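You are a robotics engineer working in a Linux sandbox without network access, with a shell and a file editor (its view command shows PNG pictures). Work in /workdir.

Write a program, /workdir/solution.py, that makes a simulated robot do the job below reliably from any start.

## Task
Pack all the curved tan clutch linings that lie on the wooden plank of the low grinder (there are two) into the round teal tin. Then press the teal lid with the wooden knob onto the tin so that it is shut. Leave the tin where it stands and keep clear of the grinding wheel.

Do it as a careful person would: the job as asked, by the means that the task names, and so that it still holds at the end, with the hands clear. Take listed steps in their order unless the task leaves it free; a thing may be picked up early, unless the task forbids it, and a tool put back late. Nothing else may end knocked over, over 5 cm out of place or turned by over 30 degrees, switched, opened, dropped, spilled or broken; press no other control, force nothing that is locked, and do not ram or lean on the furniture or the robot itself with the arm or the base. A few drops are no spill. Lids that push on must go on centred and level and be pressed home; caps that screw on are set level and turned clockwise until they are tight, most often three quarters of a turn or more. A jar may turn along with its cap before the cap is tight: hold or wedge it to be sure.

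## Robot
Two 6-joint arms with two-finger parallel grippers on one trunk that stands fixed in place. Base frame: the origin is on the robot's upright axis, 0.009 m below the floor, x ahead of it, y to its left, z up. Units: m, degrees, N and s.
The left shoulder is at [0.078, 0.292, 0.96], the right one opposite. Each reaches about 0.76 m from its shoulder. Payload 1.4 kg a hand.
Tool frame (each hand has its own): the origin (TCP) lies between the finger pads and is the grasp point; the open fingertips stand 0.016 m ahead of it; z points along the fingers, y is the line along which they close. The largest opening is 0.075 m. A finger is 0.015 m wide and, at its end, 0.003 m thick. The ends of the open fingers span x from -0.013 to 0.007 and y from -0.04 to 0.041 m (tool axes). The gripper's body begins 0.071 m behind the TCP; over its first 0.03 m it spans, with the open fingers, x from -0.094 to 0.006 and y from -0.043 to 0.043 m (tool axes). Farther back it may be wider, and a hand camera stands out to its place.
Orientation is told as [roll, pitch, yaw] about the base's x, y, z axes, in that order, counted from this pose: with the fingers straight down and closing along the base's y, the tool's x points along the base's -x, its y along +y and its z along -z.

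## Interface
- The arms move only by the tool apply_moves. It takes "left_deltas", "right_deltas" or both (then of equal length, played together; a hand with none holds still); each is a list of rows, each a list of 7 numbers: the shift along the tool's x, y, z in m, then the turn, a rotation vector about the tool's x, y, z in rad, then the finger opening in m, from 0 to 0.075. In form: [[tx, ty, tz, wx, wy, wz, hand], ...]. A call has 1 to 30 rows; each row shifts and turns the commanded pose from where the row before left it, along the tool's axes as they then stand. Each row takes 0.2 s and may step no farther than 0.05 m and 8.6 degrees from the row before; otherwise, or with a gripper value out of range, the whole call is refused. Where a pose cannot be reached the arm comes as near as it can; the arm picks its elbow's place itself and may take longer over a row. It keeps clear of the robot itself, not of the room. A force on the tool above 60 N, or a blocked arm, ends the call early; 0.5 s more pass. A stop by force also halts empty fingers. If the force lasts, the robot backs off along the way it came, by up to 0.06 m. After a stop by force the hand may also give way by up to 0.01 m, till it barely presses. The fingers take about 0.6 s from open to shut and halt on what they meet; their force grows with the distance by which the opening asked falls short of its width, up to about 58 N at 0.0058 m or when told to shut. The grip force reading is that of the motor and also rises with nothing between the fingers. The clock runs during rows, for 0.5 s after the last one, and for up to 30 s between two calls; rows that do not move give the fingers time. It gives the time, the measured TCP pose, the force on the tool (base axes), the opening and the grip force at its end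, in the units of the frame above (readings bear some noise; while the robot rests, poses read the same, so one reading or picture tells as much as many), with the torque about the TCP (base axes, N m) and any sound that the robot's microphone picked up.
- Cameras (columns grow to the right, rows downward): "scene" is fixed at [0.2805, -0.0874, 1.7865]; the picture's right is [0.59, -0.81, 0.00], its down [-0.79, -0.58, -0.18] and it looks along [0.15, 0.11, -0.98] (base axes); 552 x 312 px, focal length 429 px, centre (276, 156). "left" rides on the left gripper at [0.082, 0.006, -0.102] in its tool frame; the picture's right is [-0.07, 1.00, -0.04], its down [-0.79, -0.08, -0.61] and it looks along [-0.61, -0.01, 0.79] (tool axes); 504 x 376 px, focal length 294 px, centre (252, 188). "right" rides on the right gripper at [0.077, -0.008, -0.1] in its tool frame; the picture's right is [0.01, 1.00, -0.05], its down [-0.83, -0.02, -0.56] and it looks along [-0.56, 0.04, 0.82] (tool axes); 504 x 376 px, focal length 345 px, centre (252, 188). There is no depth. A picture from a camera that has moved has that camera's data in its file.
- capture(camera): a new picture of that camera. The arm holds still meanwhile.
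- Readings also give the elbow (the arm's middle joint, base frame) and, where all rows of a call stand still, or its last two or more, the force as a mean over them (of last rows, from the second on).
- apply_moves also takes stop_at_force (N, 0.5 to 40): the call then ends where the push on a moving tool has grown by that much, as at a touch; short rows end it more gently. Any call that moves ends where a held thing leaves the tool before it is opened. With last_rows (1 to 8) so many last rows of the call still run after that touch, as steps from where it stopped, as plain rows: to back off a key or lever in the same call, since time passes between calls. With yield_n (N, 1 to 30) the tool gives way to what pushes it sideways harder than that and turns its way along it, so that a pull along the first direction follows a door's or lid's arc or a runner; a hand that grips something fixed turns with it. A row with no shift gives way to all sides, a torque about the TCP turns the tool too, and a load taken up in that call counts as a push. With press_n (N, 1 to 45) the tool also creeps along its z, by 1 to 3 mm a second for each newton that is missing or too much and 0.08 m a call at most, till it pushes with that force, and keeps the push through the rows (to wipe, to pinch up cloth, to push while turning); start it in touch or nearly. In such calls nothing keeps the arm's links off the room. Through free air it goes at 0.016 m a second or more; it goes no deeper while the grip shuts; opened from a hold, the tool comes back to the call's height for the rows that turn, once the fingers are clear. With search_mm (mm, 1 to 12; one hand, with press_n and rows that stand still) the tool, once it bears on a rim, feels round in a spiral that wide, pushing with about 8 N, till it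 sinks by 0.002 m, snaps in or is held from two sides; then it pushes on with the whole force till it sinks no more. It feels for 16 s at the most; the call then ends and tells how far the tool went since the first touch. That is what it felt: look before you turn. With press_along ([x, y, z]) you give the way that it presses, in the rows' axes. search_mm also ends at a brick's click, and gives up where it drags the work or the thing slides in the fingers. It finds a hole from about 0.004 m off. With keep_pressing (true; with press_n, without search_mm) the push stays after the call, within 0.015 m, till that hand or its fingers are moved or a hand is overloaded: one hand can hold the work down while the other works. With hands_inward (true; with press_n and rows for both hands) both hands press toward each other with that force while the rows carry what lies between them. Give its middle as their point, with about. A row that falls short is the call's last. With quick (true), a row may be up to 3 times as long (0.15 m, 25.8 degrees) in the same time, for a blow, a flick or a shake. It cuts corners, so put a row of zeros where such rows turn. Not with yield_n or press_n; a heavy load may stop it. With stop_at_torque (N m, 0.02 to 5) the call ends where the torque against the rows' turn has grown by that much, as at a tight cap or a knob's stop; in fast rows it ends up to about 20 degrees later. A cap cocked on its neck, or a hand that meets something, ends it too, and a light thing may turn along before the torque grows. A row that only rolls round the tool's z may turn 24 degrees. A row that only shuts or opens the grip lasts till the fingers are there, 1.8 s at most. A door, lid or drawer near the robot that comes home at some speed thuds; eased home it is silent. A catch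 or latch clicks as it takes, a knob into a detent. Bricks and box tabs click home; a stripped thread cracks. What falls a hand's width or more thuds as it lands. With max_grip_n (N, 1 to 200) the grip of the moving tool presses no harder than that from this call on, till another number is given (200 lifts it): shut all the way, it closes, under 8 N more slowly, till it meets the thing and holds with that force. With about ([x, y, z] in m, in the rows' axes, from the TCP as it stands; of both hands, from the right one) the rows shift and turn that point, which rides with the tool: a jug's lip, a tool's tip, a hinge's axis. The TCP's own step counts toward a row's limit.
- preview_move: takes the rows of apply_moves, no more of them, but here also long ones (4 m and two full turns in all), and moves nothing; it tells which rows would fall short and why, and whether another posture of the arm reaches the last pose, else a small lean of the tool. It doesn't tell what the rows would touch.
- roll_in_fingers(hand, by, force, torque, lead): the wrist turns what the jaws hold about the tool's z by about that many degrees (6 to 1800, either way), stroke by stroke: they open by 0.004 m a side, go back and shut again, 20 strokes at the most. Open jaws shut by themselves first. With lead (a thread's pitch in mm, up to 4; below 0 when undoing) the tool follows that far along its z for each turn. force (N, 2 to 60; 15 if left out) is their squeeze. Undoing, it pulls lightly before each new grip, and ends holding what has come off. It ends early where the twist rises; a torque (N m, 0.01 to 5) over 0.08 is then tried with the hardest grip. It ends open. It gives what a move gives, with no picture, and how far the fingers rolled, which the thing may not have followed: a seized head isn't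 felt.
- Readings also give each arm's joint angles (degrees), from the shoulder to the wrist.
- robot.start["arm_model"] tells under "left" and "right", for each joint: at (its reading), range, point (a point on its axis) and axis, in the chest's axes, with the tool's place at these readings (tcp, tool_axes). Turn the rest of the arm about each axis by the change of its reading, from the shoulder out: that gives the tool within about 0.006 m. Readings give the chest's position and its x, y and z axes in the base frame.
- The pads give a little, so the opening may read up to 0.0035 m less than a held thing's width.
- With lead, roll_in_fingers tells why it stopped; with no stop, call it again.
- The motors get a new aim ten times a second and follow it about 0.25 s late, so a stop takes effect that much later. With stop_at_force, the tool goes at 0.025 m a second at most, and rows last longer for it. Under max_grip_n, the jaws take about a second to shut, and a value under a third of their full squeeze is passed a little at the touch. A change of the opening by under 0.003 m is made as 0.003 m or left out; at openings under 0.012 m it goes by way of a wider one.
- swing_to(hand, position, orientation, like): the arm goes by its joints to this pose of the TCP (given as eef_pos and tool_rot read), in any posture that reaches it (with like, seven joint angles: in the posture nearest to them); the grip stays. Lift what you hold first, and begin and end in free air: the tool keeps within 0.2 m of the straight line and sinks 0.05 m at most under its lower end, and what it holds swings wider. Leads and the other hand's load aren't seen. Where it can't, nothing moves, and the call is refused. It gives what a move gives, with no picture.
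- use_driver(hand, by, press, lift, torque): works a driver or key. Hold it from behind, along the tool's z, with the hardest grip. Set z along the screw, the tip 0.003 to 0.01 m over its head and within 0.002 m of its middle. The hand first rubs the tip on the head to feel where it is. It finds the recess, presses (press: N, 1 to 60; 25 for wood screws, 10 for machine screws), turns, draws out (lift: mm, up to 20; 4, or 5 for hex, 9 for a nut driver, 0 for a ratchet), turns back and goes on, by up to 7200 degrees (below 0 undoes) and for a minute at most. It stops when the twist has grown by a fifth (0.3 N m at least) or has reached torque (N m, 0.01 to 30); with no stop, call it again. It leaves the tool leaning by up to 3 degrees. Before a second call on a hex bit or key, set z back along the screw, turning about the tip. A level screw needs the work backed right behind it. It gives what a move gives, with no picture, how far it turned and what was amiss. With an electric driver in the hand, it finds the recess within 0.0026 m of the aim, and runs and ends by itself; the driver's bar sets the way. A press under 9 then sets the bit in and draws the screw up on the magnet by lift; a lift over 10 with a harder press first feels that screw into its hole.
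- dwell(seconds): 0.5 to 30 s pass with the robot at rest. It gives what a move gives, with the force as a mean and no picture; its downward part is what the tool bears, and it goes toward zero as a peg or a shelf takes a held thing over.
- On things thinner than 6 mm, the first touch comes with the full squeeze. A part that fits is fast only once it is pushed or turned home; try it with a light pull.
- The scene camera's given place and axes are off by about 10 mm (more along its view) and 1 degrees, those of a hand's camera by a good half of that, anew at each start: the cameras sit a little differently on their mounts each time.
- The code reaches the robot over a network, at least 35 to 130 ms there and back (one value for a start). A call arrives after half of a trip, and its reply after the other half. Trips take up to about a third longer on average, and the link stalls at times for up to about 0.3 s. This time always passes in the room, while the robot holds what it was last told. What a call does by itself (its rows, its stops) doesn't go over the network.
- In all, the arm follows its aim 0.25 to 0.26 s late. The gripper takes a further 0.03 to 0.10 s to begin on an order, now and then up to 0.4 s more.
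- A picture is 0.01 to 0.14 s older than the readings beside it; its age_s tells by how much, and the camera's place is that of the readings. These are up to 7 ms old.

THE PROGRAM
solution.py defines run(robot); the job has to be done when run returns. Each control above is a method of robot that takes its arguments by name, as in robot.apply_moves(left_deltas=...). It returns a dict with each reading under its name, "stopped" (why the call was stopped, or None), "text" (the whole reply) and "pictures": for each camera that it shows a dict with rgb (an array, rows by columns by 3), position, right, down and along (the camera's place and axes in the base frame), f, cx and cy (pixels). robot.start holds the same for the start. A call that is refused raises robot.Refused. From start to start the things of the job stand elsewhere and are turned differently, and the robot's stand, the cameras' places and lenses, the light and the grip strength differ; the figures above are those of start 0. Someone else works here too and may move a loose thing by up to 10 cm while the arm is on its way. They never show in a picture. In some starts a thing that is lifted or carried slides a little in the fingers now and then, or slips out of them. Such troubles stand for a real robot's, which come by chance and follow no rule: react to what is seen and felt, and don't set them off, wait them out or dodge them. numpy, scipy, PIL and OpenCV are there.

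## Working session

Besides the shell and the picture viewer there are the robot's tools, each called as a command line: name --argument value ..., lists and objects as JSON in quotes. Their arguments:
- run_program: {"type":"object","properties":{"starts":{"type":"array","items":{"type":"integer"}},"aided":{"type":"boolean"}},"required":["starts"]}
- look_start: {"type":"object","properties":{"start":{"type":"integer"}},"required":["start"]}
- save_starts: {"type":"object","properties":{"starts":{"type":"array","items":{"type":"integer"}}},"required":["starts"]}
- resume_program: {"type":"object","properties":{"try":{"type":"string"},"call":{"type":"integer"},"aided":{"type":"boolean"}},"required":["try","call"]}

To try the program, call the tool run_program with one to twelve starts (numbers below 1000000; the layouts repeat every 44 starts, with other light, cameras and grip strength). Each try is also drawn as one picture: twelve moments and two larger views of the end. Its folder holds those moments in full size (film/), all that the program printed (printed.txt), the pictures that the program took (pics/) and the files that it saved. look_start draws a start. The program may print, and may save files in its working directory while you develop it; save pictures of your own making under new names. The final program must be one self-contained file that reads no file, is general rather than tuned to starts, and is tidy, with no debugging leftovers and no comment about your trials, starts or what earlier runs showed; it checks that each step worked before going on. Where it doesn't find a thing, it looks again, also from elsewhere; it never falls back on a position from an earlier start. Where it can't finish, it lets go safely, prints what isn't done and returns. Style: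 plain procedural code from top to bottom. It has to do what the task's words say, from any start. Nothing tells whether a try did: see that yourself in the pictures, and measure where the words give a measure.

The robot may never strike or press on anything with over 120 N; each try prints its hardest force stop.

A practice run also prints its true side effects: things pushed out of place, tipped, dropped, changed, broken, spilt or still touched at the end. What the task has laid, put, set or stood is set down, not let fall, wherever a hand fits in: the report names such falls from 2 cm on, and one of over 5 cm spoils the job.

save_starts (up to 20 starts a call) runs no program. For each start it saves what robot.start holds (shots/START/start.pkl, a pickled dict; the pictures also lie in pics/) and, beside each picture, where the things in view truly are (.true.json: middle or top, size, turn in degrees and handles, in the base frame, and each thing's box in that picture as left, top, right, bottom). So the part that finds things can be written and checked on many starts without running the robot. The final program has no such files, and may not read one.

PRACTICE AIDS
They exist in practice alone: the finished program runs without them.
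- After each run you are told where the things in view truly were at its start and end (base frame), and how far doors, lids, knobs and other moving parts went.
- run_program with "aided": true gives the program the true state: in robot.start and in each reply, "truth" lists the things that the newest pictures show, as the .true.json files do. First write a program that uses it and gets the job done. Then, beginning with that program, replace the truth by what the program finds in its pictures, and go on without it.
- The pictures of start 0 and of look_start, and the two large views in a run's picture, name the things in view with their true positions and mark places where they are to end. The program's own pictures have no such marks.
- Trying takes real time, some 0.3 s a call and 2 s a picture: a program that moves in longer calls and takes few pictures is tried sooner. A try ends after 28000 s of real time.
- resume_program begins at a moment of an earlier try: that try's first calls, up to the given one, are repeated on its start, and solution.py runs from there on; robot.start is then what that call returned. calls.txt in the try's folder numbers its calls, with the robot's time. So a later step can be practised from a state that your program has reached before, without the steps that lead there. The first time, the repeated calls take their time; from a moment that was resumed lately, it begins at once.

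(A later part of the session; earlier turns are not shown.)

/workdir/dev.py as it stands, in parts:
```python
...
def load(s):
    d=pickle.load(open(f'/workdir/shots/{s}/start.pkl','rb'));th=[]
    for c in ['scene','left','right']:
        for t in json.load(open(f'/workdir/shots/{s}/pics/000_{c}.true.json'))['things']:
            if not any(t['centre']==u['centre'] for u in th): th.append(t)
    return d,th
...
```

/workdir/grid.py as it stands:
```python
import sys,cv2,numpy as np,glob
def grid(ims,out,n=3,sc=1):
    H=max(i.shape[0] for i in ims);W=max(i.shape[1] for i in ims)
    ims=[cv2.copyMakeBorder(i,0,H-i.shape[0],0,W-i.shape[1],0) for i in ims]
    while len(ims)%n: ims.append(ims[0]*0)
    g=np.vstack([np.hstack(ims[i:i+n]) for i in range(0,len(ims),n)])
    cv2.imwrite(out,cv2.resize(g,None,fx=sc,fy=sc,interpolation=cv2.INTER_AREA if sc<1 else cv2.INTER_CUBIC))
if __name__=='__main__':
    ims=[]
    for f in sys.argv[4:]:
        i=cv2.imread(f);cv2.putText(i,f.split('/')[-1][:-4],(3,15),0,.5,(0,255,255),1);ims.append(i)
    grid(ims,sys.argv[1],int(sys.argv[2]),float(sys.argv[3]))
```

run_program --starts '[13219,13221,13222,13224,13226,13228,13229,13230,13231,13232,13233,13234]'

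```text
start 13219: the program ran to its end; ended at 245 s after 114 calls; force stops 0; side effects: none; picture: runs/043_start13219/film.png
truly, at the start (base frame, m): clutch lining middle [0.509, -0.06, 0.553], turned -40.0 degrees; packing tin middle [0.486, 0.039, 0.571], turned -89.0 degrees; clutch lining middle [0.418, 0.003, 0.553], turned -67.0 degrees; low grinder wheel middle [0.646, -0.235, 0.672], turned to -0.0 degrees (shut 0.0, open 360.0); low grinder switch middle [0.602, -0.277, 0.584], turned to -12.0 degrees (shut -12.0, open 12.0); lid middle [0.596, 0.08, 0.568], turned -89.0 degrees
truly, at the end (base frame, m): packing tin middle [0.488, 0.039, 0.571], turned -89.0 degrees; low grinder wheel middle [0.646, -0.235, 0.672], turned to -0.0 degrees (shut 0.0, open 360.0); low grinder switch middle [0.602, -0.277, 0.584], turned to -12.0 degrees (shut -12.0, open 12.0); lid middle [0.488, 0.039, 0.604], turned -90.0 degrees; fan rotor middle [0.147, -0.444, 0.532], turned to 0.0 degrees (shut 0.0, open 360.0)
truly, parts that move: low grinder wheel turns from 0 (shut) to 360 (open) degrees: -0 at the start, -0 to -0 on the way, -0 at the end; low grinder switch turns from -12 (shut) to 12 (open) degrees: -12 at the start, -12 to -12 on the way, -12 at the end; fan rotor turns from 0 (shut) to 360 (open) degrees: 0 at the start, 0 to 0 on the way, 0 at the end
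Both linings are in the tin and its lid is pressed home.

start 13221: the program ran to its end; ended at 202 s after 108 calls; force stops 0; side effects: none; picture: runs/043_start13221/film.png
truly, at the start (base frame, m): clutch lining middle [0.58, -0.097, 0.549], turned -154.0 degrees; packing tin middle [0.536, -0.017, 0.567], turned -90.0 degrees; clutch lining middle [0.475, -0.065, 0.549], turned -70.0 degrees; low grinder wheel middle [0.693, -0.292, 0.667], turned to -0.0 degrees (shut 0.0, open 360.0); lid middle [0.645, 0.024, 0.564], turned -90.0 degrees
truly, at the end (base frame, m): packing tin middle [0.533, -0.015, 0.567], turned -90.0 degrees; low grinder wheel middle [0.693, -0.292, 0.667], turned to -0.0 degrees (shut 0.0, open 360.0); low grinder switch middle [0.65, -0.333, 0.58], turned to -12.0 degrees (shut -12.0, open 12.0); lid middle [0.533, -0.015, 0.6], turned -89.0 degrees; fan rotor middle [0.193, -0.498, 0.528], turned to 0.0 degrees (shut 0.0, open 360.0)
truly, parts that move: low grinder wheel turns from 0 (shut) to 360 (open) degrees: -0 at the start, -0 to -0 on the way, -0 at the end; fan rotor turns from 0 (shut) to 360 (open) degrees: 0 at the start, 0 to 0 on the way, 0 at the end; low grinder switch turns from -12 (shut) to 12 (open) degrees: -12 at the start, -12 to -12 on the way, -12 at the end
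Both linings are in the tin and its lid is pressed home.

start 13222: the program ran to its end; ended at 261 s after 155 calls; force stops 0; side effects: none; picture: runs/043_start13222/film.png
truly, at the start (base frame, m): clutch lining middle [0.552, -0.123, 0.555], turned 81.0 degrees; packing tin middle [0.536, -0.016, 0.573], turned -91.0 degrees; clutch lining middle [0.473, -0.064, 0.555], turned -76.0 degrees; low grinder wheel middle [0.687, -0.294, 0.673], turned to -0.0 degrees (shut 0.0, open 360.0); low grinder switch middle [0.643, -0.334, 0.585], turned to -12.0 degrees (shut -12.0, open 12.0); lid middle [0.646, 0.022, 0.57], turned -91.0 degrees
truly, at the end (base frame, m): packing tin middle [0.536, -0.015, 0.573], turned -91.0 degrees; low grinder wheel middle [0.687, -0.294, 0.673], turned to -0.0 degrees (shut 0.0, open 360.0); low grinder switch middle [0.643, -0.334, 0.585], turned to -12.0 degrees (shut -12.0, open 12.0); lid middle [0.536, -0.015, 0.606], turned -92.0 degrees
truly, parts that move: low grinder wheel turns from 0 (shut) to 360 (open) degrees: -0 at the start, -0 to -0 on the way, -0 at the end; low grinder switch turns from -12 (shut) to 12 (open) degrees: -12 at the start, -12 to -12 on the way, -12 at the end; fan rotor turns from 0 (shut) to 360 (open) degrees: 0 at the start, 0 to 0 on the way, 0 at the end
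Both linings are in the tin and its lid is pressed home.

start 13224: the program ran to its end; ended at 221 s after 116 calls; force stops 0; side effects: none; picture: runs/043_start13224/film.png
truly, at the start (base frame, m): clutch lining middle [0.56, -0.033, 0.562], turned -128.0 degrees; packing tin middle [0.544, 0.062, 0.581], turned -87.0 degrees; clutch lining middle [0.492, 0.002, 0.562], turned -67.0 degrees; lid middle [0.652, 0.107, 0.578], turned -87.0 degrees; low grinder wheel middle [0.713, -0.206, 0.681], turned to -0.0 degrees (shut 0.0, open 360.0)
truly, at the end (base frame, m): packing tin middle [0.545, 0.063, 0.581], turned -88.0 degrees; fan rotor middle [0.222, -0.433, 0.541], turned to 0.0 degrees (shut 0.0, open 360.0); lid middle [0.545, 0.063, 0.614], turned -89.0 degrees; low grinder wheel middle [0.713, -0.206, 0.681], turned to -0.0 degrees (shut 0.0, open 360.0); low grinder switch middle [0.671, -0.249, 0.593], turned to -12.0 degrees (shut -12.0, open 12.0)
truly, parts that move: low grinder wheel turns from 0 (shut) to 360 (open) degrees: -0 at the start, -0 to -0 on the way, -0 at the end; fan rotor turns from 0 (shut) to 360 (open) degrees: 0 at the start, 0 to 0 on the way, 0 at the end; low grinder switch turns from -12 (shut) to 12 (open) degrees: -12 at the start, -12 to -12 on the way, -12 at the end
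Both linings are in the tin and its lid is pressed home.

start 13226: the program ran to its end; ended at 193 s after 104 calls; force stops 0; side effects: none; picture: runs/043_start13226/film.png
truly, at the start (base frame, m): clutch lining middle [0.533, -0.104, 0.566], turned 37.0 degrees; packing tin middle [0.545, -0.008, 0.585], turned -95.0 degrees; clutch lining middle [0.479, -0.051, 0.566], turned -77.0 degrees; low grinder wheel middle [0.676, -0.297, 0.685], turned to -0.0 degrees (shut 0.0, open 360.0)
truly, at the end (base frame, m): packing tin middle [0.546, -0.007, 0.585], turned -96.0 degrees; low grinder wheel middle [0.676, -0.297, 0.685], turned to -0.0 degrees (shut 0.0, open 360.0); low grinder switch middle [0.629, -0.333, 0.597], turned to -12.0 degrees (shut -12.0, open 12.0); fan rotor middle [0.158, -0.454, 0.545], turned to 0.0 degrees (shut 0.0, open 360.0); lid middle [0.546, -0.007, 0.618], turned -96.0 degrees
truly, parts that move: low grinder wheel turns from 0 (shut) to 360 (open) degrees: -0 at the start, -0 to -0 on the way, -0 at the end; fan rotor turns from 0 (shut) to 360 (open) degrees: 0 at the start, 0 to 0 on the way, 0 at the end; low grinder switch turns from -12 (shut) to 12 (open) degrees: -12 at the start, -12 to -12 on the way, -12 at the end
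Both linings are in the tin and its lid is pressed home.

start 13228: the program ran to its end; ended at 201 s after 101 calls; force stops 0; side effects: none; picture: runs/043_start13228/film.png
truly, at the start (base frame, m): clutch lining middle [0.547, -0.042, 0.552], turned 15.0 degrees; packing tin middle [0.526, 0.051, 0.57], turned -84.0 degrees; clutch lining middle [0.469, 0.005, 0.552], turned -64.0 degrees; low grinder wheel middle [0.71, -0.207, 0.67], turned to -0.0 degrees (shut 0.0, open 360.0); lid middle [0.632, 0.102, 0.567], turned -84.0 degrees
truly, at the end (base frame, m): packing tin middle [0.526, 0.051, 0.57], turned -84.0 degrees; fan rotor middle [0.231, -0.46, 0.531], turned to 0.0 degrees (shut 0.0, open 360.0); lid middle [0.526, 0.051, 0.603], turned -84.0 degrees; low grinder wheel middle [0.71, -0.207, 0.67], turned to -0.0 degrees (shut 0.0, open 360.0)
truly, parts that move: low grinder wheel turns from 0 (shut) to 360 (open) degrees: -0 at the start, -0 to -0 on the way, -0 at the end; fan rotor turns from 0 (shut) to 360 (open) degrees: 0 at the start, 0 to 0 on the way, 0 at the end; low grinder switch turns from -12 (shut) to 12 (open) degrees: -12 at the start, -12 to -12 on the way, -12 at the end
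Both linings are in the tin and its lid is pressed home.

start 13229: the program ran to its end; ended at 185 s after 98 calls; force stops 0; side effects: none; picture: runs/043_start13229/film.png
truly, at the start (base frame, m): clutch lining middle [0.46, -0.145, 0.553], turned 149.0 degrees; packing tin middle [0.472, -0.017, 0.572], turned -96.0 degrees; clutch lining middle [0.396, -0.044, 0.553], turned -83.0 degrees; low grinder wheel middle [0.597, -0.308, 0.672], turned to -0.0 degrees (shut 0.0, open 360.0); low grinder switch middle [0.549, -0.344, 0.584], turned to -12.0 degrees (shut -12.0, open 12.0); lid middle [0.586, 0.011, 0.568], turned -96.0 degrees
truly, at the end (base frame, m): packing tin middle [0.471, -0.015, 0.572], turned -97.0 degrees; low grinder wheel middle [0.597, -0.308, 0.672], turned to -0.0 degrees (shut 0.0, open 360.0); low grinder switch middle [0.549, -0.344, 0.584], turned to -12.0 degrees (shut -12.0, open 12.0); lid middle [0.471, -0.015, 0.605], turned -96.0 degrees
truly, parts that move: low grinder wheel turns from 0 (shut) to 360 (open) degrees: -0 at the start, -0 to -0 on the way, -0 at the end; low grinder switch turns from -12 (shut) to 12 (open) degrees: -12 at the start, -12 to -12 on the way, -12 at the end; fan rotor turns from 0 (shut) to 360 (open) degrees: 0 at the start, 0 to 0 on the way, 0 at the end
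Both linings are in the tin and its lid is pressed home.

start 13230: the program ran to its end; ended at 195 s after 101 calls; force stops 0; side effects: none; picture: runs/043_start13230/film.png
truly, at the start (base frame, m): clutch lining middle [0.528, -0.025, 0.565], turned 155.0 degrees; packing tin middle [0.521, 0.073, 0.584], turned -89.0 degrees; clutch lining middle [0.458, 0.028, 0.565], turned -66.0 degrees; low grinder wheel middle [0.683, -0.2, 0.684], turned to -0.0 degrees (shut 0.0, open 360.0); lid middle [0.63, 0.115, 0.581], turned -89.0 degrees; low grinder switch middle [0.64, -0.241, 0.596], turned to -12.0 degrees (shut -12.0, open 12.0)
truly, at the end (base frame, m): packing tin middle [0.521, 0.072, 0.584], turned -89.0 degrees; lid middle [0.521, 0.072, 0.617], turned -89.0 degrees; fan rotor middle [0.186, -0.414, 0.544], turned to 0.0 degrees (shut 0.0, open 360.0); low grinder wheel middle [0.683, -0.2, 0.684], turned to -0.0 degrees (shut 0.0, open 360.0); low grinder switch middle [0.64, -0.241, 0.596], turned to -12.0 degrees (shut -12.0, open 12.0)
truly, parts that move: low grinder wheel turns from 0 (shut) to 360 (open) degrees: -0 at the start, -0 to -0 on the way, -0 at the end; low grinder switch turns from -12 (shut) to 12 (open) degrees: -12 at the start, -12 to -12 on the way, -12 at the end; fan rotor turns from 0 (shut) to 360 (open) degrees: 0 at the start, 0 to 0 on the way, 0 at the end
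Both linings are in the tin and its lid is pressed home.

start 13231: the program ran to its end; ended at 210 s after 108 calls; force stops 0; side effects: none; picture: runs/043_start13231/film.png
truly, at the start (base frame, m): clutch lining middle [0.53, -0.162, 0.566], turned -75.0 degrees; packing tin middle [0.544, -0.063, 0.585], turned -95.0 degrees; clutch lining middle [0.476, -0.092, 0.566], turned -78.0 degrees; low grinder wheel middle [0.674, -0.352, 0.685], turned to -0.0 degrees (shut 0.0, open 360.0); low grinder switch middle [0.626, -0.389, 0.597], turned to -12.0 degrees (shut -12.0, open 12.0)
truly, at the end (base frame, m): packing tin middle [0.543, -0.064, 0.585], turned -95.0 degrees; low grinder wheel middle [0.674, -0.352, 0.685], turned to -0.0 degrees (shut 0.0, open 360.0); lid middle [0.543, -0.064, 0.618], turned -110.0 degrees; low grinder switch middle [0.626, -0.389, 0.597], turned to -12.0 degrees (shut -12.0, open 12.0); fan rotor middle [0.155, -0.508, 0.545], turned to 0.0 degrees (shut 0.0, open 360.0)
truly, parts that move: low grinder wheel turns from 0 (shut) to 360 (open) degrees: -0 at the start, -0 to -0 on the way, -0 at the end; low grinder switch turns from -12 (shut) to 12 (open) degrees: -12 at the start, -12 to -12 on the way, -12 at the end; fan rotor turns from 0 (shut) to 360 (open) degrees: 0 at the start, 0 to 0 on the way, 0 at the end
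Both linings are in the tin and its lid is pressed home.

start 13232: the program ran to its end; ended at 177 s after 97 calls; force stops 0; side effects: none; picture: runs/043_start13232/film.png
truly, at the start (base frame, m): clutch lining middle [0.568, -0.077, 0.558], turned 9.0 degrees; packing tin middle [0.558, 0.0, 0.577], turned -91.0 degrees; clutch lining middle [0.492, -0.032, 0.558], turned -77.0 degrees; lid middle [0.669, 0.039, 0.573], turned -91.0 degrees; low grinder wheel middle [0.712, -0.278, 0.677], turned to -0.0 degrees (shut 0.0, open 360.0)
truly, at the end (base frame, m): packing tin middle [0.556, 0.001, 0.577], turned -91.0 degrees; fan rotor middle [0.208, -0.475, 0.537], turned to 0.0 degrees (shut 0.0, open 360.0); low grinder wheel middle [0.712, -0.278, 0.677], turned to -0.0 degrees (shut 0.0, open 360.0); low grinder switch middle [0.667, -0.318, 0.589], turned to -12.0 degrees (shut -12.0, open 12.0)
truly, parts that move: low grinder wheel turns from 0 (shut) to 360 (open) degrees: -0 at the start, -0 to -0 on the way, -0 at the end; fan rotor turns from 0 (shut) to 360 (open) degrees: 0 at the start, 0 to 0 on the way, 0 at the end; low grinder switch turns from -12 (shut) to 12 (open) degrees: -12 at the start, -12 to -12 on the way, -12 at the end
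Both linings are in the tin and its lid is pressed home.

start 13233: the program ran to its end; ended at 223 s after 117 calls; force stops 0; side effects: none; picture: runs/043_start13233/film.png
truly, at the start (base frame, m): clutch lining middle [0.523, -0.086, 0.55], turned 104.0 degrees; packing tin middle [0.509, 0.031, 0.569], turned -87.0 degrees; clutch lining middle [0.445, -0.007, 0.55], turned -69.0 degrees; low grinder wheel middle [0.68, -0.237, 0.669], turned to -0.0 degrees (shut 0.0, open 360.0); lid middle [0.617, 0.076, 0.565], turned -87.0 degrees
truly, at the end (base frame, m): packing tin middle [0.509, 0.032, 0.569], turned -87.0 degrees; low grinder wheel middle [0.68, -0.237, 0.669], turned to -0.0 degrees (shut 0.0, open 360.0); low grinder switch middle [0.638, -0.28, 0.581], turned to -12.0 degrees (shut -12.0, open 12.0); fan rotor middle [0.189, -0.465, 0.529], turned to 0.0 degrees (shut 0.0, open 360.0); lid middle [0.509, 0.032, 0.602], turned -87.0 degrees
truly, parts that move: low grinder wheel turns from 0 (shut) to 360 (open) degrees: -0 at the start, -0 to -0 on the way, -0 at the end; fan rotor turns from 0 (shut) to 360 (open) degrees: 0 at the start, 0 to 0 on the way, 0 at the end; low grinder switch turns from -12 (shut) to 12 (open) degrees: -12 at the start, -12 to -12 on the way, -12 at the end
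Both linings are in the tin and its lid is pressed home.

start 13234: the program ran to its end; ended at 222 s after 118 calls; force stops 0; side effects: none; picture: runs/043_start13234/film.png
truly, at the start (base frame, m): clutch lining middle [0.577, -0.039, 0.547], turned 7.0 degrees; packing tin middle [0.548, 0.034, 0.566], turned -84.0 degrees; clutch lining middle [0.49, -0.012, 0.547], turned -64.0 degrees; lid middle [0.653, 0.085, 0.563], turned -84.0 degrees; low grinder wheel middle [0.73, -0.225, 0.666], turned to -0.0 degrees (shut 0.0, open 360.0)
truly, at the end (base frame, m): packing tin middle [0.547, 0.035, 0.566], turned -85.0 degrees; fan rotor middle [0.25, -0.476, 0.526], turned to 0.0 degrees (shut 0.0, open 360.0); lid middle [0.547, 0.035, 0.599], turned -87.0 degrees
truly, parts that move: low grinder wheel turns from 0 (shut) to 360 (open) degrees: -0 at the start, -0 to -0 on the way, -0 at the end; fan rotor turns from 0 (shut) to 360 (open) degrees: 0 at the start, 0 to 0 on the way, 0 at the end; low grinder switch turns from -12 (shut) to 12 (open) degrees: -12 at the start, -12 to -12 on the way, -12 at the end
Both linings are in the tin and its lid is pressed home.
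```

run_program --starts '[13235,13237,13240,13241,13242,13243,13225,13201,13204,13206,13207,13209]'

```text
start 13235: the program ran to its end; ended at 212 s after 117 calls; force stops 0; side effects: none; picture: runs/044_start13235/film.png
truly, at the start (base frame, m): clutch lining middle [0.461, -0.162, 0.562], turned -85.0 degrees; packing tin middle [0.47, -0.053, 0.58], turned -95.0 degrees; clutch lining middle [0.4, -0.086, 0.562], turned -74.0 degrees; low grinder wheel middle [0.602, -0.341, 0.68], turned to -0.0 degrees (shut 0.0, open 360.0); low grinder switch middle [0.555, -0.378, 0.592], turned to -12.0 degrees (shut -12.0, open 12.0); lid middle [0.583, -0.022, 0.577], turned -95.0 degrees
truly, at the end (base frame, m): packing tin middle [0.469, -0.053, 0.58], turned -95.0 degrees; low grinder wheel middle [0.602, -0.341, 0.68], turned to -0.0 degrees (shut 0.0, open 360.0); low grinder switch middle [0.555, -0.378, 0.592], turned to -12.0 degrees (shut -12.0, open 12.0); lid middle [0.469, -0.053, 0.613], turned -96.0 degrees
truly, parts that move: low grinder wheel turns from 0 (shut) to 360 (open) degrees: -0 at the start, -0 to -0 on the way, -0 at the end; low grinder switch turns from -12 (shut) to 12 (open) degrees: -12 at the start, -12 to -12 on the way, -12 at the end
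Both linings are in the tin and its lid is pressed home.

start 13237: the program ran to its end; ended at 183 s after 97 calls; force stops 0; side effects: none; picture: runs/044_start13237/film.png
truly, at the start (base frame, m): clutch lining middle [0.532, -0.097, 0.553], turned -173.0 degrees; packing tin middle [0.531, 0.005, 0.572], turned -95.0 degrees; clutch lining middle [0.469, -0.039, 0.553], turned -70.0 degrees; low grinder wheel middle [0.663, -0.284, 0.672], turned to -0.0 degrees (shut 0.0, open 360.0); low grinder switch middle [0.615, -0.32, 0.584], turned to -12.0 degrees (shut -12.0, open 12.0)
truly, at the end (base frame, m): packing tin middle [0.532, 0.005, 0.572], turned -95.0 degrees; low grinder wheel middle [0.663, -0.284, 0.672], turned to -0.0 degrees (shut 0.0, open 360.0); low grinder switch middle [0.615, -0.32, 0.584], turned to -12.0 degrees (shut -12.0, open 12.0); lid middle [0.532, 0.005, 0.605], turned -95.0 degrees
truly, parts that move: low grinder wheel turns from 0 (shut) to 360 (open) degrees: -0 at the start, -0 to -0 on the way, -0 at the end; low grinder switch turns from -12 (shut) to 12 (open) degrees: -12 at the start, -12 to -12 on the way, -12 at the end; fan rotor turns from 0 (shut) to 360 (open) degrees: 0 at the start, 0 to 0 on the way, 0 at the end
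Both linings are in the tin and its lid is pressed home.

start 13240: the program ran to its end; ended at 181 s after 98 calls; force stops 0; side effects: none; picture: runs/044_start13240/film.png
truly, at the start (base frame, m): clutch lining middle [0.485, -0.041, 0.562], turned -14.0 degrees; packing tin middle [0.466, 0.048, 0.58], turned -91.0 degrees; clutch lining middle [0.408, -0.013, 0.562], turned -78.0 degrees; lid middle [0.577, 0.086, 0.577], turned -91.0 degrees; low grinder wheel middle [0.617, -0.231, 0.68], turned to -0.0 degrees (shut 0.0, open 360.0); low grinder switch middle [0.572, -0.271, 0.593], turned to -12.0 degrees (shut -12.0, open 12.0)
truly, at the end (base frame, m): packing tin middle [0.466, 0.048, 0.58], turned -91.0 degrees; low grinder wheel middle [0.617, -0.231, 0.68], turned to -0.0 degrees (shut 0.0, open 360.0); low grinder switch middle [0.572, -0.271, 0.593], turned to -12.0 degrees (shut -12.0, open 12.0); lid middle [0.466, 0.048, 0.613], turned -91.0 degrees
truly, parts that move: low grinder wheel turns from 0 (shut) to 360 (open) degrees: -0 at the start, -0 to -0 on the way, -0 at the end; low grinder switch turns from -12 (shut) to 12 (open) degrees: -12 at the start, -12 to -12 on the way, -12 at the end; fan rotor turns from 0 (shut) to 360 (open) degrees: 0 at the start, 0 to 0 on the way, 0 at the end
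Both linings are in the tin and its lid is pressed home.

start 13241: the program ran to its end; ended at 200 s after 102 calls; force stops 0; side effects: none; picture: runs/044_start13241/film.png
truly, at the start (base frame, m): clutch lining middle [0.552, -0.072, 0.565], turned -157.0 degrees; packing tin middle [0.544, 0.014, 0.584], turned -89.0 degrees; clutch lining middle [0.482, -0.027, 0.565], turned -69.0 degrees; lid middle [0.653, 0.055, 0.581], turned -89.0 degrees; low grinder wheel middle [0.703, -0.261, 0.684], turned to -0.0 degrees (shut 0.0, open 360.0)
truly, at the end (base frame, m): packing tin middle [0.545, 0.015, 0.584], turned -89.0 degrees; low grinder wheel middle [0.703, -0.261, 0.684], turned to -0.0 degrees (shut 0.0, open 360.0); low grinder switch middle [0.659, -0.302, 0.596], turned to -12.0 degrees (shut -12.0, open 12.0); lid middle [0.545, 0.015, 0.617], turned -90.0 degrees
truly, parts that move: low grinder wheel turns from 0 (shut) to 360 (open) degrees: -0 at the start, -0 to -0 on the way, -0 at the end; fan rotor turns from 0 (shut) to 360 (open) degrees: 0 at the start, 0 to 0 on the way, 0 at the end; low grinder switch turns from -12 (shut) to 12 (open) degrees: -12 at the start, -12 to -12 on the way, -12 at the end
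Both linings are in the tin and its lid is pressed home.

start 13242: the program ran to its end; ended at 187 s after 100 calls; force stops 0; side effects: none; picture: runs/044_start13242/film.png
truly, at the start (base frame, m): clutch lining middle [0.543, -0.092, 0.557], turned -47.0 degrees; packing tin middle [0.549, 0.003, 0.576], turned -91.0 degrees; clutch lining middle [0.486, -0.036, 0.557], turned -71.0 degrees; low grinder wheel middle [0.702, -0.274, 0.676], turned to -0.0 degrees (shut 0.0, open 360.0); lid middle [0.659, 0.042, 0.573], turned -91.0 degrees
truly, at the end (base frame, m): packing tin middle [0.548, 0.003, 0.576], turned -91.0 degrees; fan rotor middle [0.197, -0.47, 0.536], turned to 0.0 degrees (shut 0.0, open 360.0); low grinder wheel middle [0.702, -0.274, 0.676], turned to -0.0 degrees (shut 0.0, open 360.0); low grinder switch middle [0.657, -0.315, 0.588], turned to -12.0 degrees (shut -12.0, open 12.0); lid middle [0.548, 0.003, 0.609], turned -91.0 degrees
truly, parts that move: low grinder wheel turns from 0 (shut) to 360 (open) degrees: -0 at the start, -0 to -0 on the way, -0 at the end; fan rotor turns from 0 (shut) to 360 (open) degrees: 0 at the start, 0 to 0 on the way, 0 at the end; low grinder switch turns from -12 (shut) to 12 (open) degrees: -12 at the start, -12 to -12 on the way, -12 at the end
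Both linings are in the tin and its lid is pressed home.

start 13243: the program ran to its end; ended at 195 s after 102 calls; force stops 0; side effects: none; picture: runs/044_start13243/film.png
truly, at the start (base frame, m): clutch lining middle [0.496, -0.075, 0.556], turned -40.0 degrees; packing tin middle [0.493, 0.036, 0.575], turned -93.0 degrees; clutch lining middle [0.428, -0.011, 0.556], turned -76.0 degrees; lid middle [0.605, 0.07, 0.572], turned -93.0 degrees; low grinder wheel middle [0.633, -0.248, 0.675], turned to -0.0 degrees (shut 0.0, open 360.0); low grinder switch middle [0.587, -0.286, 0.587], turned to -12.0 degrees (shut -12.0, open 12.0)
truly, at the end (base frame, m): packing tin middle [0.491, 0.037, 0.575], turned -93.0 degrees; low grinder wheel middle [0.633, -0.248, 0.675], turned to -0.0 degrees (shut 0.0, open 360.0); low grinder switch middle [0.587, -0.286, 0.587], turned to -12.0 degrees (shut -12.0, open 12.0); lid middle [0.491, 0.037, 0.608], turned -93.0 degrees; fan rotor middle [0.121, -0.422, 0.535], turned to 0.0 degrees (shut 0.0, open 360.0)
truly, parts that move: low grinder wheel turns from 0 (shut) to 360 (open) degrees: -0 at the start, -0 to -0 on the way, -0 at the end; low grinder switch turns from -12 (shut) to 12 (open) degrees: -12 at the start, -12 to -12 on the way, -12 at the end; fan rotor turns from 0 (shut) to 360 (open) degrees: 0 at the start, 0 to 0 on the way, 0 at the end
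Both linings are in the tin and its lid is pressed home.

start 13225: the program ran to its end; ended at 92 s after 44 calls; force stops 0; side effects: none; picture: runs/044_start13225/film.png
truly, at the start (base frame, m): clutch lining middle [0.581, -0.118, 0.558], turned -124.0 degrees; packing tin middle [0.489, -0.046, 0.576], turned -95.0 degrees; clutch lining middle [0.418, -0.091, 0.558], turned -89.0 degrees; low grinder wheel middle [0.618, -0.335, 0.676], turned to -0.0 degrees (shut 0.0, open 360.0); low grinder switch middle [0.571, -0.372, 0.589], turned to -12.0 degrees (shut -12.0, open 12.0); lid middle [0.602, -0.016, 0.573], turned -95.0 degrees
truly, at the end (base frame, m): clutch lining middle [0.581, -0.118, 0.558], turned -124.0 degrees; packing tin middle [0.489, -0.046, 0.576], turned -95.0 degrees; clutch lining middle [0.486, -0.044, 0.562], turned -52.0 degrees; low grinder wheel middle [0.618, -0.335, 0.676], turned to -0.0 degrees (shut 0.0, open 360.0); low grinder switch middle [0.571, -0.372, 0.589], turned to -12.0 degrees (shut -12.0, open 12.0)
truly, parts that move: low grinder wheel turns from 0 (shut) to 360 (open) degrees: -0 at the start, -0 to -0 on the way, -0 at the end; low grinder switch turns from -12 (shut) to 12 (open) degrees: -12 at the start, -12 to -12 on the way, -12 at the end
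Not done: a lining cannot be reached without touching the wheel. 1 of 2 linings are packed and the tin is not shut.

start 13201: the program ran to its end; ended at 230 s after 115 calls; force stops 0; side effects: none; picture: runs/044_start13201/film.png
truly, at the start (base frame, m): clutch lining middle [0.512, -0.124, 0.565], turned -15.0 degrees; packing tin middle [0.516, -0.014, 0.583], turned -94.0 degrees; clutch lining middle [0.449, -0.065, 0.565], turned -82.0 degrees; low grinder wheel middle [0.653, -0.3, 0.683], turned to -0.0 degrees (shut 0.0, open 360.0); low grinder switch middle [0.607, -0.338, 0.595], turned to -12.0 degrees (shut -12.0, open 12.0); lid middle [0.628, 0.018, 0.58], turned -94.0 degrees
truly, at the end (base frame, m): packing tin middle [0.516, -0.015, 0.583], turned -94.0 degrees; low grinder wheel middle [0.653, -0.3, 0.683], turned to -0.0 degrees (shut 0.0, open 360.0); low grinder switch middle [0.607, -0.338, 0.595], turned to -12.0 degrees (shut -12.0, open 12.0); lid middle [0.516, -0.015, 0.616], turned -96.0 degrees; fan rotor middle [0.139, -0.469, 0.543], turned to 0.0 degrees (shut 0.0, open 360.0)
truly, parts that move: low grinder wheel turns from 0 (shut) to 360 (open) degrees: -0 at the start, -0 to -0 on the way, -0 at the end; low grinder switch turns from -12 (shut) to 12 (open) degrees: -12 at the start, -12 to -12 on the way, -12 at the end; fan rotor turns from 0 (shut) to 360 (open) degrees: 0 at the start, 0 to 0 on the way, 0 at the end
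Both linings are in the tin and its lid is pressed home.

start 13204: the program ran to its end; ended at 254 s after 120 calls; force stops 0; side effects: none; picture: runs/044_start13204/film.png
truly, at the start (base frame, m): clutch lining middle [0.535, -0.154, 0.554], turned 105.0 degrees; packing tin middle [0.558, -0.04, 0.573], turned -96.0 degrees; clutch lining middle [0.48, -0.071, 0.554], turned -86.0 degrees; low grinder wheel middle [0.685, -0.331, 0.673], turned to -0.0 degrees (shut 0.0, open 360.0); low grinder switch middle [0.637, -0.367, 0.585], turned to -12.0 degrees (shut -12.0, open 12.0)
truly, at the end (base frame, m): clutch lining middle [0.554, -0.022, 0.56], turned -165.0 degrees; packing tin middle [0.558, -0.04, 0.573], turned -96.0 degrees; clutch lining middle [0.562, -0.044, 0.558], turned -47.0 degrees; low grinder wheel middle [0.685, -0.331, 0.673], turned to -0.0 degrees (shut 0.0, open 360.0); low grinder switch middle [0.637, -0.367, 0.585], turned to -12.0 degrees (shut -12.0, open 12.0); fan rotor middle [0.165, -0.481, 0.533], turned to 0.0 degrees (shut 0.0, open 360.0)
truly, parts that move: low grinder wheel turns from 0 (shut) to 360 (open) degrees: -0 at the start, -0 to -0 on the way, -0 at the end; low grinder switch turns from -12 (shut) to 12 (open) degrees: -12 at the start, -12 to -12 on the way, -12 at the end; fan rotor turns from 0 (shut) to 360 (open) degrees: 0 at the start, 0 to 0 on the way, 0 at the end
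Not done: could not find the lid, tin. 2 of 2 linings are packed and the tin is not shut.

start 13206: the program ran to its end; ended at 176 s after 100 calls; force stops 0; side effects: none; picture: runs/044_start13206/film.png
truly, at the start (base frame, m): clutch lining middle [0.571, -0.055, 0.559], turned 28.0 degrees; packing tin middle [0.54, 0.037, 0.577], turned -83.0 degrees; clutch lining middle [0.48, -0.023, 0.559], turned -74.0 degrees; lid middle [0.645, 0.089, 0.574], turned -83.0 degrees; low grinder wheel middle [0.728, -0.219, 0.677], turned to -0.0 degrees (shut 0.0, open 360.0); low grinder switch middle [0.689, -0.265, 0.59], turned to -12.0 degrees (shut -12.0, open 12.0); fan rotor middle [0.253, -0.479, 0.538], turned to 0.0 degrees (shut 0.0, open 360.0)
truly, at the end (base frame, m): packing tin middle [0.539, 0.038, 0.577], turned -84.0 degrees; fan rotor middle [0.253, -0.479, 0.538], turned to 0.0 degrees (shut 0.0, open 360.0); lid middle [0.539, 0.038, 0.61], turned -84.0 degrees
truly, parts that move: low grinder wheel turns from 0 (shut) to 360 (open) degrees: -0 at the start, -0 to -0 on the way, -0 at the end; low grinder switch turns from -12 (shut) to 12 (open) degrees: -12 at the start, -12 to -12 on the way, -12 at the end; fan rotor turns from 0 (shut) to 360 (open) degrees: 0 at the start, 0 to 0 on the way, 0 at the end
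Both linings are in the tin and its lid is pressed home.

start 13207: the program ran to its end; ended at 188 s after 102 calls; force stops 0; side effects: none; picture: runs/044_start13207/film.png
truly, at the start (base frame, m): clutch lining middle [0.504, -0.12, 0.555], turned -151.0 degrees; packing tin middle [0.526, -0.03, 0.573], turned -94.0 degrees; clutch lining middle [0.449, -0.061, 0.555], turned -85.0 degrees; low grinder wheel middle [0.662, -0.317, 0.673], turned to -0.0 degrees (shut 0.0, open 360.0); low grinder switch middle [0.615, -0.354, 0.585], turned to -12.0 degrees (shut -12.0, open 12.0); lid middle [0.639, 0.002, 0.57], turned -94.0 degrees
truly, at the end (base frame, m): packing tin middle [0.526, -0.031, 0.573], turned -94.0 degrees; low grinder wheel middle [0.662, -0.317, 0.673], turned to -0.0 degrees (shut 0.0, open 360.0); low grinder switch middle [0.615, -0.354, 0.585], turned to -12.0 degrees (shut -12.0, open 12.0); lid middle [0.526, -0.031, 0.606], turned -94.0 degrees; fan rotor middle [0.146, -0.481, 0.533], turned to 0.0 degrees (shut 0.0, open 360.0)
truly, parts that move: low grinder wheel turns from 0 (shut) to 360 (open) degrees: -0 at the start, -0 to -0 on the way, -0 at the end; low grinder switch turns from -12 (shut) to 12 (open) degrees: -12 at the start, -12 to -12 on the way, -12 at the end; fan rotor turns from 0 (shut) to 360 (open) degrees: 0 at the start, 0 to 0 on the way, 0 at the end
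Both linings are in the tin and its lid is pressed home.

start 13209: the program ran to its end; ended at 210 s after 117 calls; force stops 0; side effects: none; picture: runs/044_start13209/film.png
truly, at the start (base frame, m): clutch lining middle [0.585, -0.033, 0.551], turned -87.0 degrees; packing tin middle [0.562, 0.062, 0.569], turned -88.0 degrees; clutch lining middle [0.504, 0.005, 0.551], turned -75.0 degrees; lid middle [0.67, 0.107, 0.566], turned -88.0 degrees; low grinder wheel middle [0.729, -0.207, 0.67], turned to -0.0 degrees (shut 0.0, open 360.0)
truly, at the end (base frame, m): packing tin middle [0.562, 0.065, 0.569], turned -88.0 degrees; fan rotor middle [0.235, -0.429, 0.53], turned to 0.0 degrees (shut 0.0, open 360.0); lid middle [0.562, 0.065, 0.602], turned -87.0 degrees
truly, parts that move: low grinder wheel turns from 0 (shut) to 360 (open) degrees: -0 at the start, -0 to -0 on the way, -0 at the end; fan rotor turns from 0 (shut) to 360 (open) degrees: 0 at the start, 0 to 0 on the way, 0 at the end; low grinder switch turns from -12 (shut) to 12 (open) degrees: -12 at the start, -12 to -12 on the way, -12 at the end
Both linings are in the tin and its lid is pressed home.
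```

```bash
cd /workdir && cat br.sh; awk '/hold /{f=1} f' runs/044_start13204/dbg.txt | cut -c1-190 | head -90
```

```text
#!/bin/bash
# brief log of many runs
for r in "$@"; do echo "== $r"; grep -v "glide\|route\|refined\|  then\|] push\|] look\|peek\|] lining\|knob width\|close look\|STROKE" runs/$r/dbg.txt | python3 -c "
import sys,re
o=[]
for l in sys.stdin:
    l=re.sub(r' t=\d+','',l.strip());l=re.sub(r' +',' ',l)
    l=re.sub(r'(pinch \[.*?\] \w|lay|hold \w+|PUSH \w+ \[.*?\]).*\] (\S+)$',r'\1 \2',l);l=re.sub(r' moved.*','',l);l=re.sub(r' tilt \[-?0\. -?0\.\]','',l)
    o.append(l)
print('; '.join(o))"; done
[69 t=136] hold left [-0.4841  1.1312 -0.014   0.0086 -0.0994] -0.44
[69 t=136] route 1 1 enough 2.0 got 3.7 ends 3.7 9.8
[72 t=150] route 1 1 enough 2.0 got 5.2 ends 9.8 5.2
[74 t=155] look left ['grinder', 'lid'] hand shift [0.6 0.8 0.7] grinder:1.00/22/0.19 lid:0.89/32/0.22
[74 t=155] route 1 2 enough 2.0 got 3.0 ends 5.2 2.4
[76 t=156] look left ['grinder', 'lid', 'tin'] hand shift [ 0.3  2.2 -0.3] grinder:1.00/16/0.15 tin:0.91/17/0.12 lid:0.76/52/0.36
[76 t=156]   glide [ -2.4  -2.  -30.5] 0.5
[77 t=158]   glide [ 0.8  0.8 -0.6] 0.3
[78 t=158] look left ['lid', 'tin'] hand shift [0.7 0.7 0.9] tin:0.74/23/0.39 lid:0.69/40/0.22
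[78 t=158]   glide [-0.2  0.5 -1.1] 0.3
[79 t=160] knob width 0.02
[79 t=160]   glide [ 0.  0. 20.] 0.0
[80 t=162] STOPPED stopped in row 4 (left hand): the held thing left the tool; the commanded pose is now the measured one []
[81 t=163] BLOCKED [-4.7  0.4 -7.2]
[82 t=164]   glide [ 0.  0. 30.] 0.0
[83 t=165]   glide [ 1.5 -0.4  3. ] 0.3
[83 t=165] route 1 1 enough 2.0 got 3.5 ends 3.5 9.9
[85 t=172] route 1 1 enough 2.0 got 4.9 ends 9.7 4.9
[87 t=176] discover lid 0.55
[87 t=176] look right ['lid', 'tin'] hand shift [1.  2.7 1.6] tin:0.79/62/0.42 lid:0.48/41/0.55 rim:0.67/32/0.53
[87 t=176]   fit [-22.1 -75.  -12.7] tilt [ 1.1 26.7]
[87 t=176]   fit [-22.1 -75.  -12.7] tilt [ 1.1 26.7]
[87 t=176] hold right [ 0.8289  0.6608  0.0002  0.0062 -0.3396] 1.57
[88 t=179] route 1 1 enough 2.0 got 4.7 ends 5.3 5.5
[90 t=185] look right ['tin'] hand shift [ 0.6 -1.1  0.2] tin:0.56/31/0.24 rim:0.88/26/0.18
[90 t=185] route 1 3 enough 2.0 got 3.2 ends 5.1 1.7
[92 t=188] look right ['tin'] hand shift [-0.2  1.4  0.3] tin:0.48/29/0.23 rim:0.82/25/0.28
[92 t=188] route 3 1 enough 2.0 got 3.2 ends 1.7 9.8
[94 t=196] route 1 1 enough 2.0 got 9.8 ends 9.8 13.1
[96 t=201] look left ['grinder', 'tin'] hand shift [0.4 0.  1.7] grinder:0.97/32/0.19 tin:0.90/58/0.19 lid:0.19/62/0.75 rim:0.95/28/0.22
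[96 t=201] route 1 1 enough 2.0 got 7.2 ends 13.1 7.2
[98 t=204] look left ['grinder', 'tin'] hand shift [-0.1  0.   0.3] grinder:0.82/34/0.12 tin:0.83/55/0.17 lid:0.43/66/0.33 rim:1.00/28/0.19
[98 t=204] route 1 1 enough 2.0 got 7.2 ends 7.2 8.4
[100 t=207] second search found lid
[100 t=207] look left ['grinder', 'lid', 'tin'] hand shift [-1.  -3.1  1.5] grinder:0.82/40/0.15 tin:0.77/62/0.20 lid:0.49/66/0.43 rim:0.96/40/0.22
[100 t=207] route 1 1 enough 2.0 got 8.4 ends 8.4 9.9
[101 t=212] route 1 1 enough 2.0 got 7.2 ends 9.9 7.2
[103 t=215] look right ['grinder', 'tin'] hand shift [ 1.  -0.6  2.5] grinder:0.55/40/0.30 tin:0.67/64/0.24 lid:-0.19/37/6.12 lid:0.39/40/0.32 rim:0.93/36/0.41
[103 t=215] route 1 1 enough 2.0 got 7.2 ends 7.2 9.8
[104 t=218] route 1 1 enough 2.0 got 3.2 ends 9.8 3.2
[106 t=222] look left ['grinder', 'tin'] hand shift [0.3 0.6 0.2] grinder:0.76/40/0.20 tin:0.77/64/0.18 lid:-0.11/56/2.89 lid:0.43/58/0.39 rim:1.00/40/0.21
[106 t=222] route 1 1 enough 2.0 got 3.2 ends 3.2 5.6
[108 t=224] look left ['grinder', 'tin'] hand shift [-0.8 -1.3  0.2] grinder:0.90/30/0.18 tin:0.72/64/0.20 lid:-0.03/58/2.75 lid:0.41/59/0.44 rim:1.00/40/0.21
[108 t=224] route 1 1 enough 2.0 got 5.6 ends 5.6 9.9
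[109 t=228] route 1 1 enough 2.0 got 9.9 ends 9.9 10.8
[111 t=231] look right ['tin'] hand shift [ 1.3 -0.9  2.8] tin:0.64/64/0.20 lid:-0.22/45/5.29 lid:0.30/38/0.53 rim:0.96/39/0.42
[111 t=231] route 1 1 enough 2.0 got 9.8 ends 10.8 9.8
[112 t=234] route 1 1 enough 2.0 got 5.0 ends 9.8 5.0
[114 t=238] look left ['grinder', 'tin'] hand shift [ 0.3 -0.4  1.1] grinder:0.82/40/0.03 tin:0.73/64/0.18 lid:0.07/61/1.82 lid:0.46/61/0.30 rim:1.00/40/0.22
[114 t=238] route 1 1 enough 2.0 got 5.0 ends 5.0 12.1
[116 t=242] look left ['grinder', 'tin'] hand shift [-0.3 -1.1  1.5] grinder:0.82/34/0.19 tin:0.74/64/0.19 lid:0.06/64/1.31 lid:0.38/66/0.33 rim:0.96/40/0.20
[116 t=242] route 1 1 enough 2.0 got 9.9 ends 12.2 9.9
[117 t=248] route 1 1 enough 2.0 got 4.1 ends 9.8 4.1
[119 t=251] look right ['grinder', 'tin'] hand shift [0.  1.2 1.2] grinder:0.61/40/0.23 tin:0.77/64/0.20 lid:0.04/51/1.51 lid:0.40/44/0.31 rim:0.84/38/0.24
[119 t=251] route 1 1 enough 2.0 got 4.0 ends 4.0 9.8
[120 t=254] end real 359 s
```

View /workdir/runs/044_start13204/film.png

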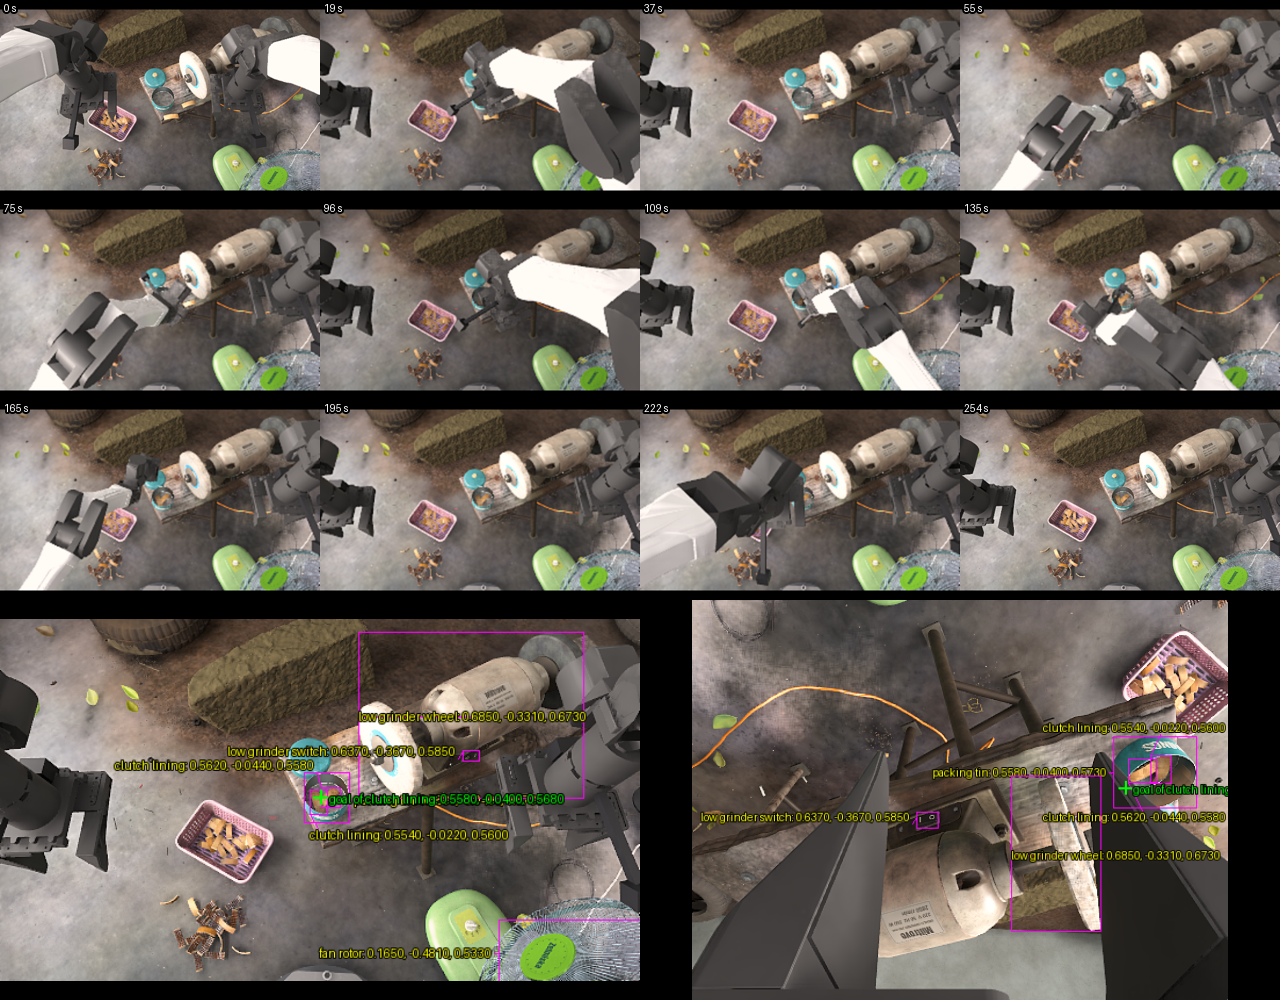

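```bash
cd /workdir && d=runs/044_start13204; python3 grid.py g.jpg 3 0.9 $d/v078_left.jpg $d/v087_right.jpg $d/v096_left.jpg $d/v098_left.jpg $d/v100_left.jpg $d/v103_right.jpg; cat replay.py | head -60
```

```text
# python3 -i style: replay(run, upto) re-runs a run's own solution.py against its log and returns the frames at that call
import pickle,os,sys,tempfile
class Stop(BaseException): pass
def replay(run,upto):
    L=pickle.load(open(run+'/log.pkl','rb'));G={'__name__':'sol'};exec(compile(open(run+'/solution.py').read(),run+'/solution.py','exec'),G);frames={}
    class Fake:
        start=L[0][2];Refused=KeyError;i=0
        def __getattr__(s,n):
            def f(**k):
                s.i+=1
                if s.i>upto or s.i>=len(L):
                    fr=sys._getframe(1)
                    while fr: frames.setdefault(fr.f_code.co_name,dict(fr.f_locals));fr=fr.f_back
                    raise Stop
                assert L[s.i][0]==n,(s.i,n);G['LOG'].append(L[s.i]);return L[s.i][2]
            return f
    G['debug']=lambda *a:None;G['debug_track']=lambda **k:None
    try: G['real_run'](Fake())
    except Stop: pass
    G['w']=G['WORLD'][0];G['L']=L
    return G,frames
```

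View /workdir/g.jpg

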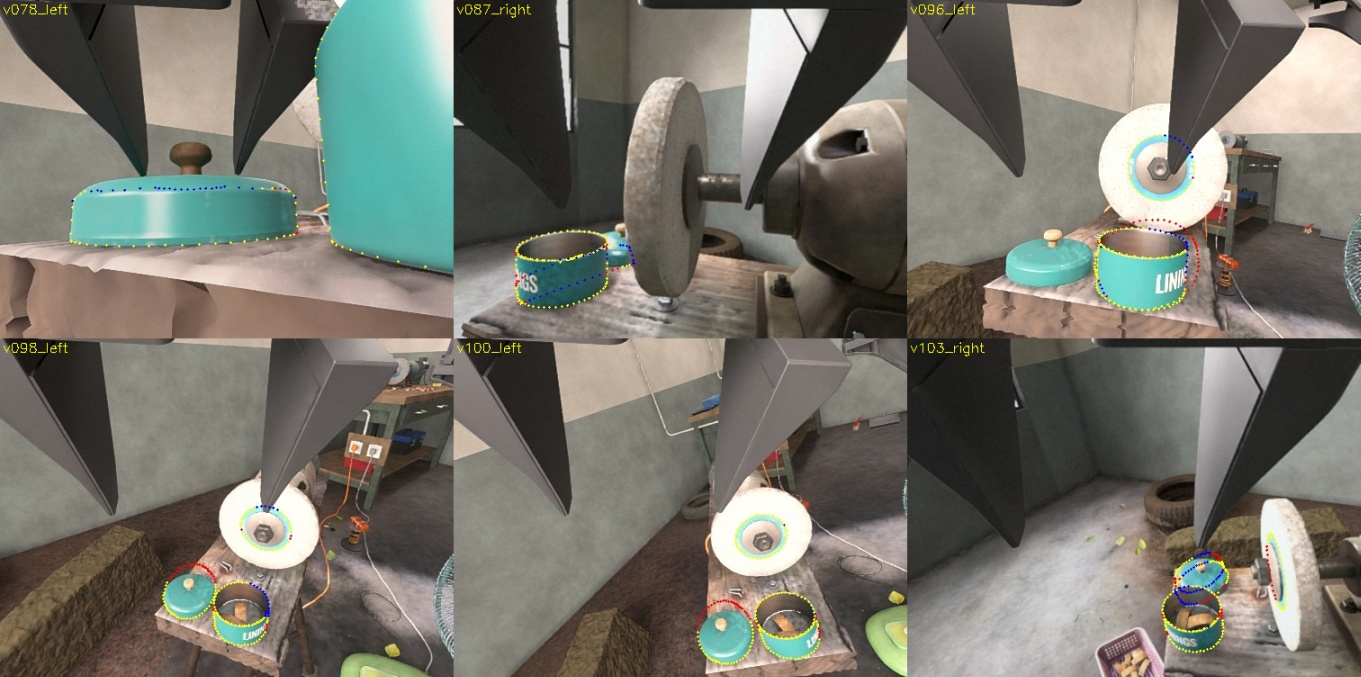

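```bash
cd /workdir && rm -rf src_old7 && cp -r src src_old7 && cat ed.py && python3 - <<'E'
import pickle
L=pickle.load(open('runs/044_start13204/log.pkl','rb'))
for i in (79,80,81): print(i,L[i][0],[ (k,L[i][2][k]) for k in ('t','left_width','left_finger_force','left_eef_pos')], L[i][2].get('heard'))
E
grep -h "] hold" runs/04[2-4]*/dbg.txt | awk '{print $4,$7,$NF}' | sort -k3 -n | head -12
```

```text
import re
def sub(f,a,b):
    f='/workdir/src/'+f+'.py';s=open(f).read();assert s.count(a)==1,(f,a,s.count(a));open(f,'w').write(s.replace(a,b))
def fun(f,name,new):
    f='/workdir/src/'+f+'.py';s=open(f).read();m=re.search(r'^def %s\(.*?(?=^def |^# ---|\Z)'%name,s,re.S|re.M);open(f,'w').write(s[:m.start()]+(new.strip('\n')+'\n\n\n' if new else '')+s[m.end():])
79 apply_moves [('t', 159.8), ('left_width', 0.02), ('left_finger_force', 55.2), ('left_eef_pos', [0.6621, -0.0148, 0.5945])] None
80 apply_moves [('t', 162.0), ('left_width', 0.0), ('left_finger_force', 42.2), ('left_eef_pos', [0.6669, -0.0157, 0.6222])] None
81 swing_to [('t', 162.8), ('left_width', 0.0), ('left_finger_force', 42.9), ('left_eef_pos', [0.6671, -0.0153, 0.6223])] None
left -0.014 -0.44
right 0.9353 0.27
right 0.9216 0.58
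left -0.0006 1.04
left -0.0002 1.07
left 0.0006 1.10
left -0.0001 1.14
left 0. 1.17
left 0.0002 1.17
left -0.0001 1.18
left -0. 1.22
left -0. 1.24
```

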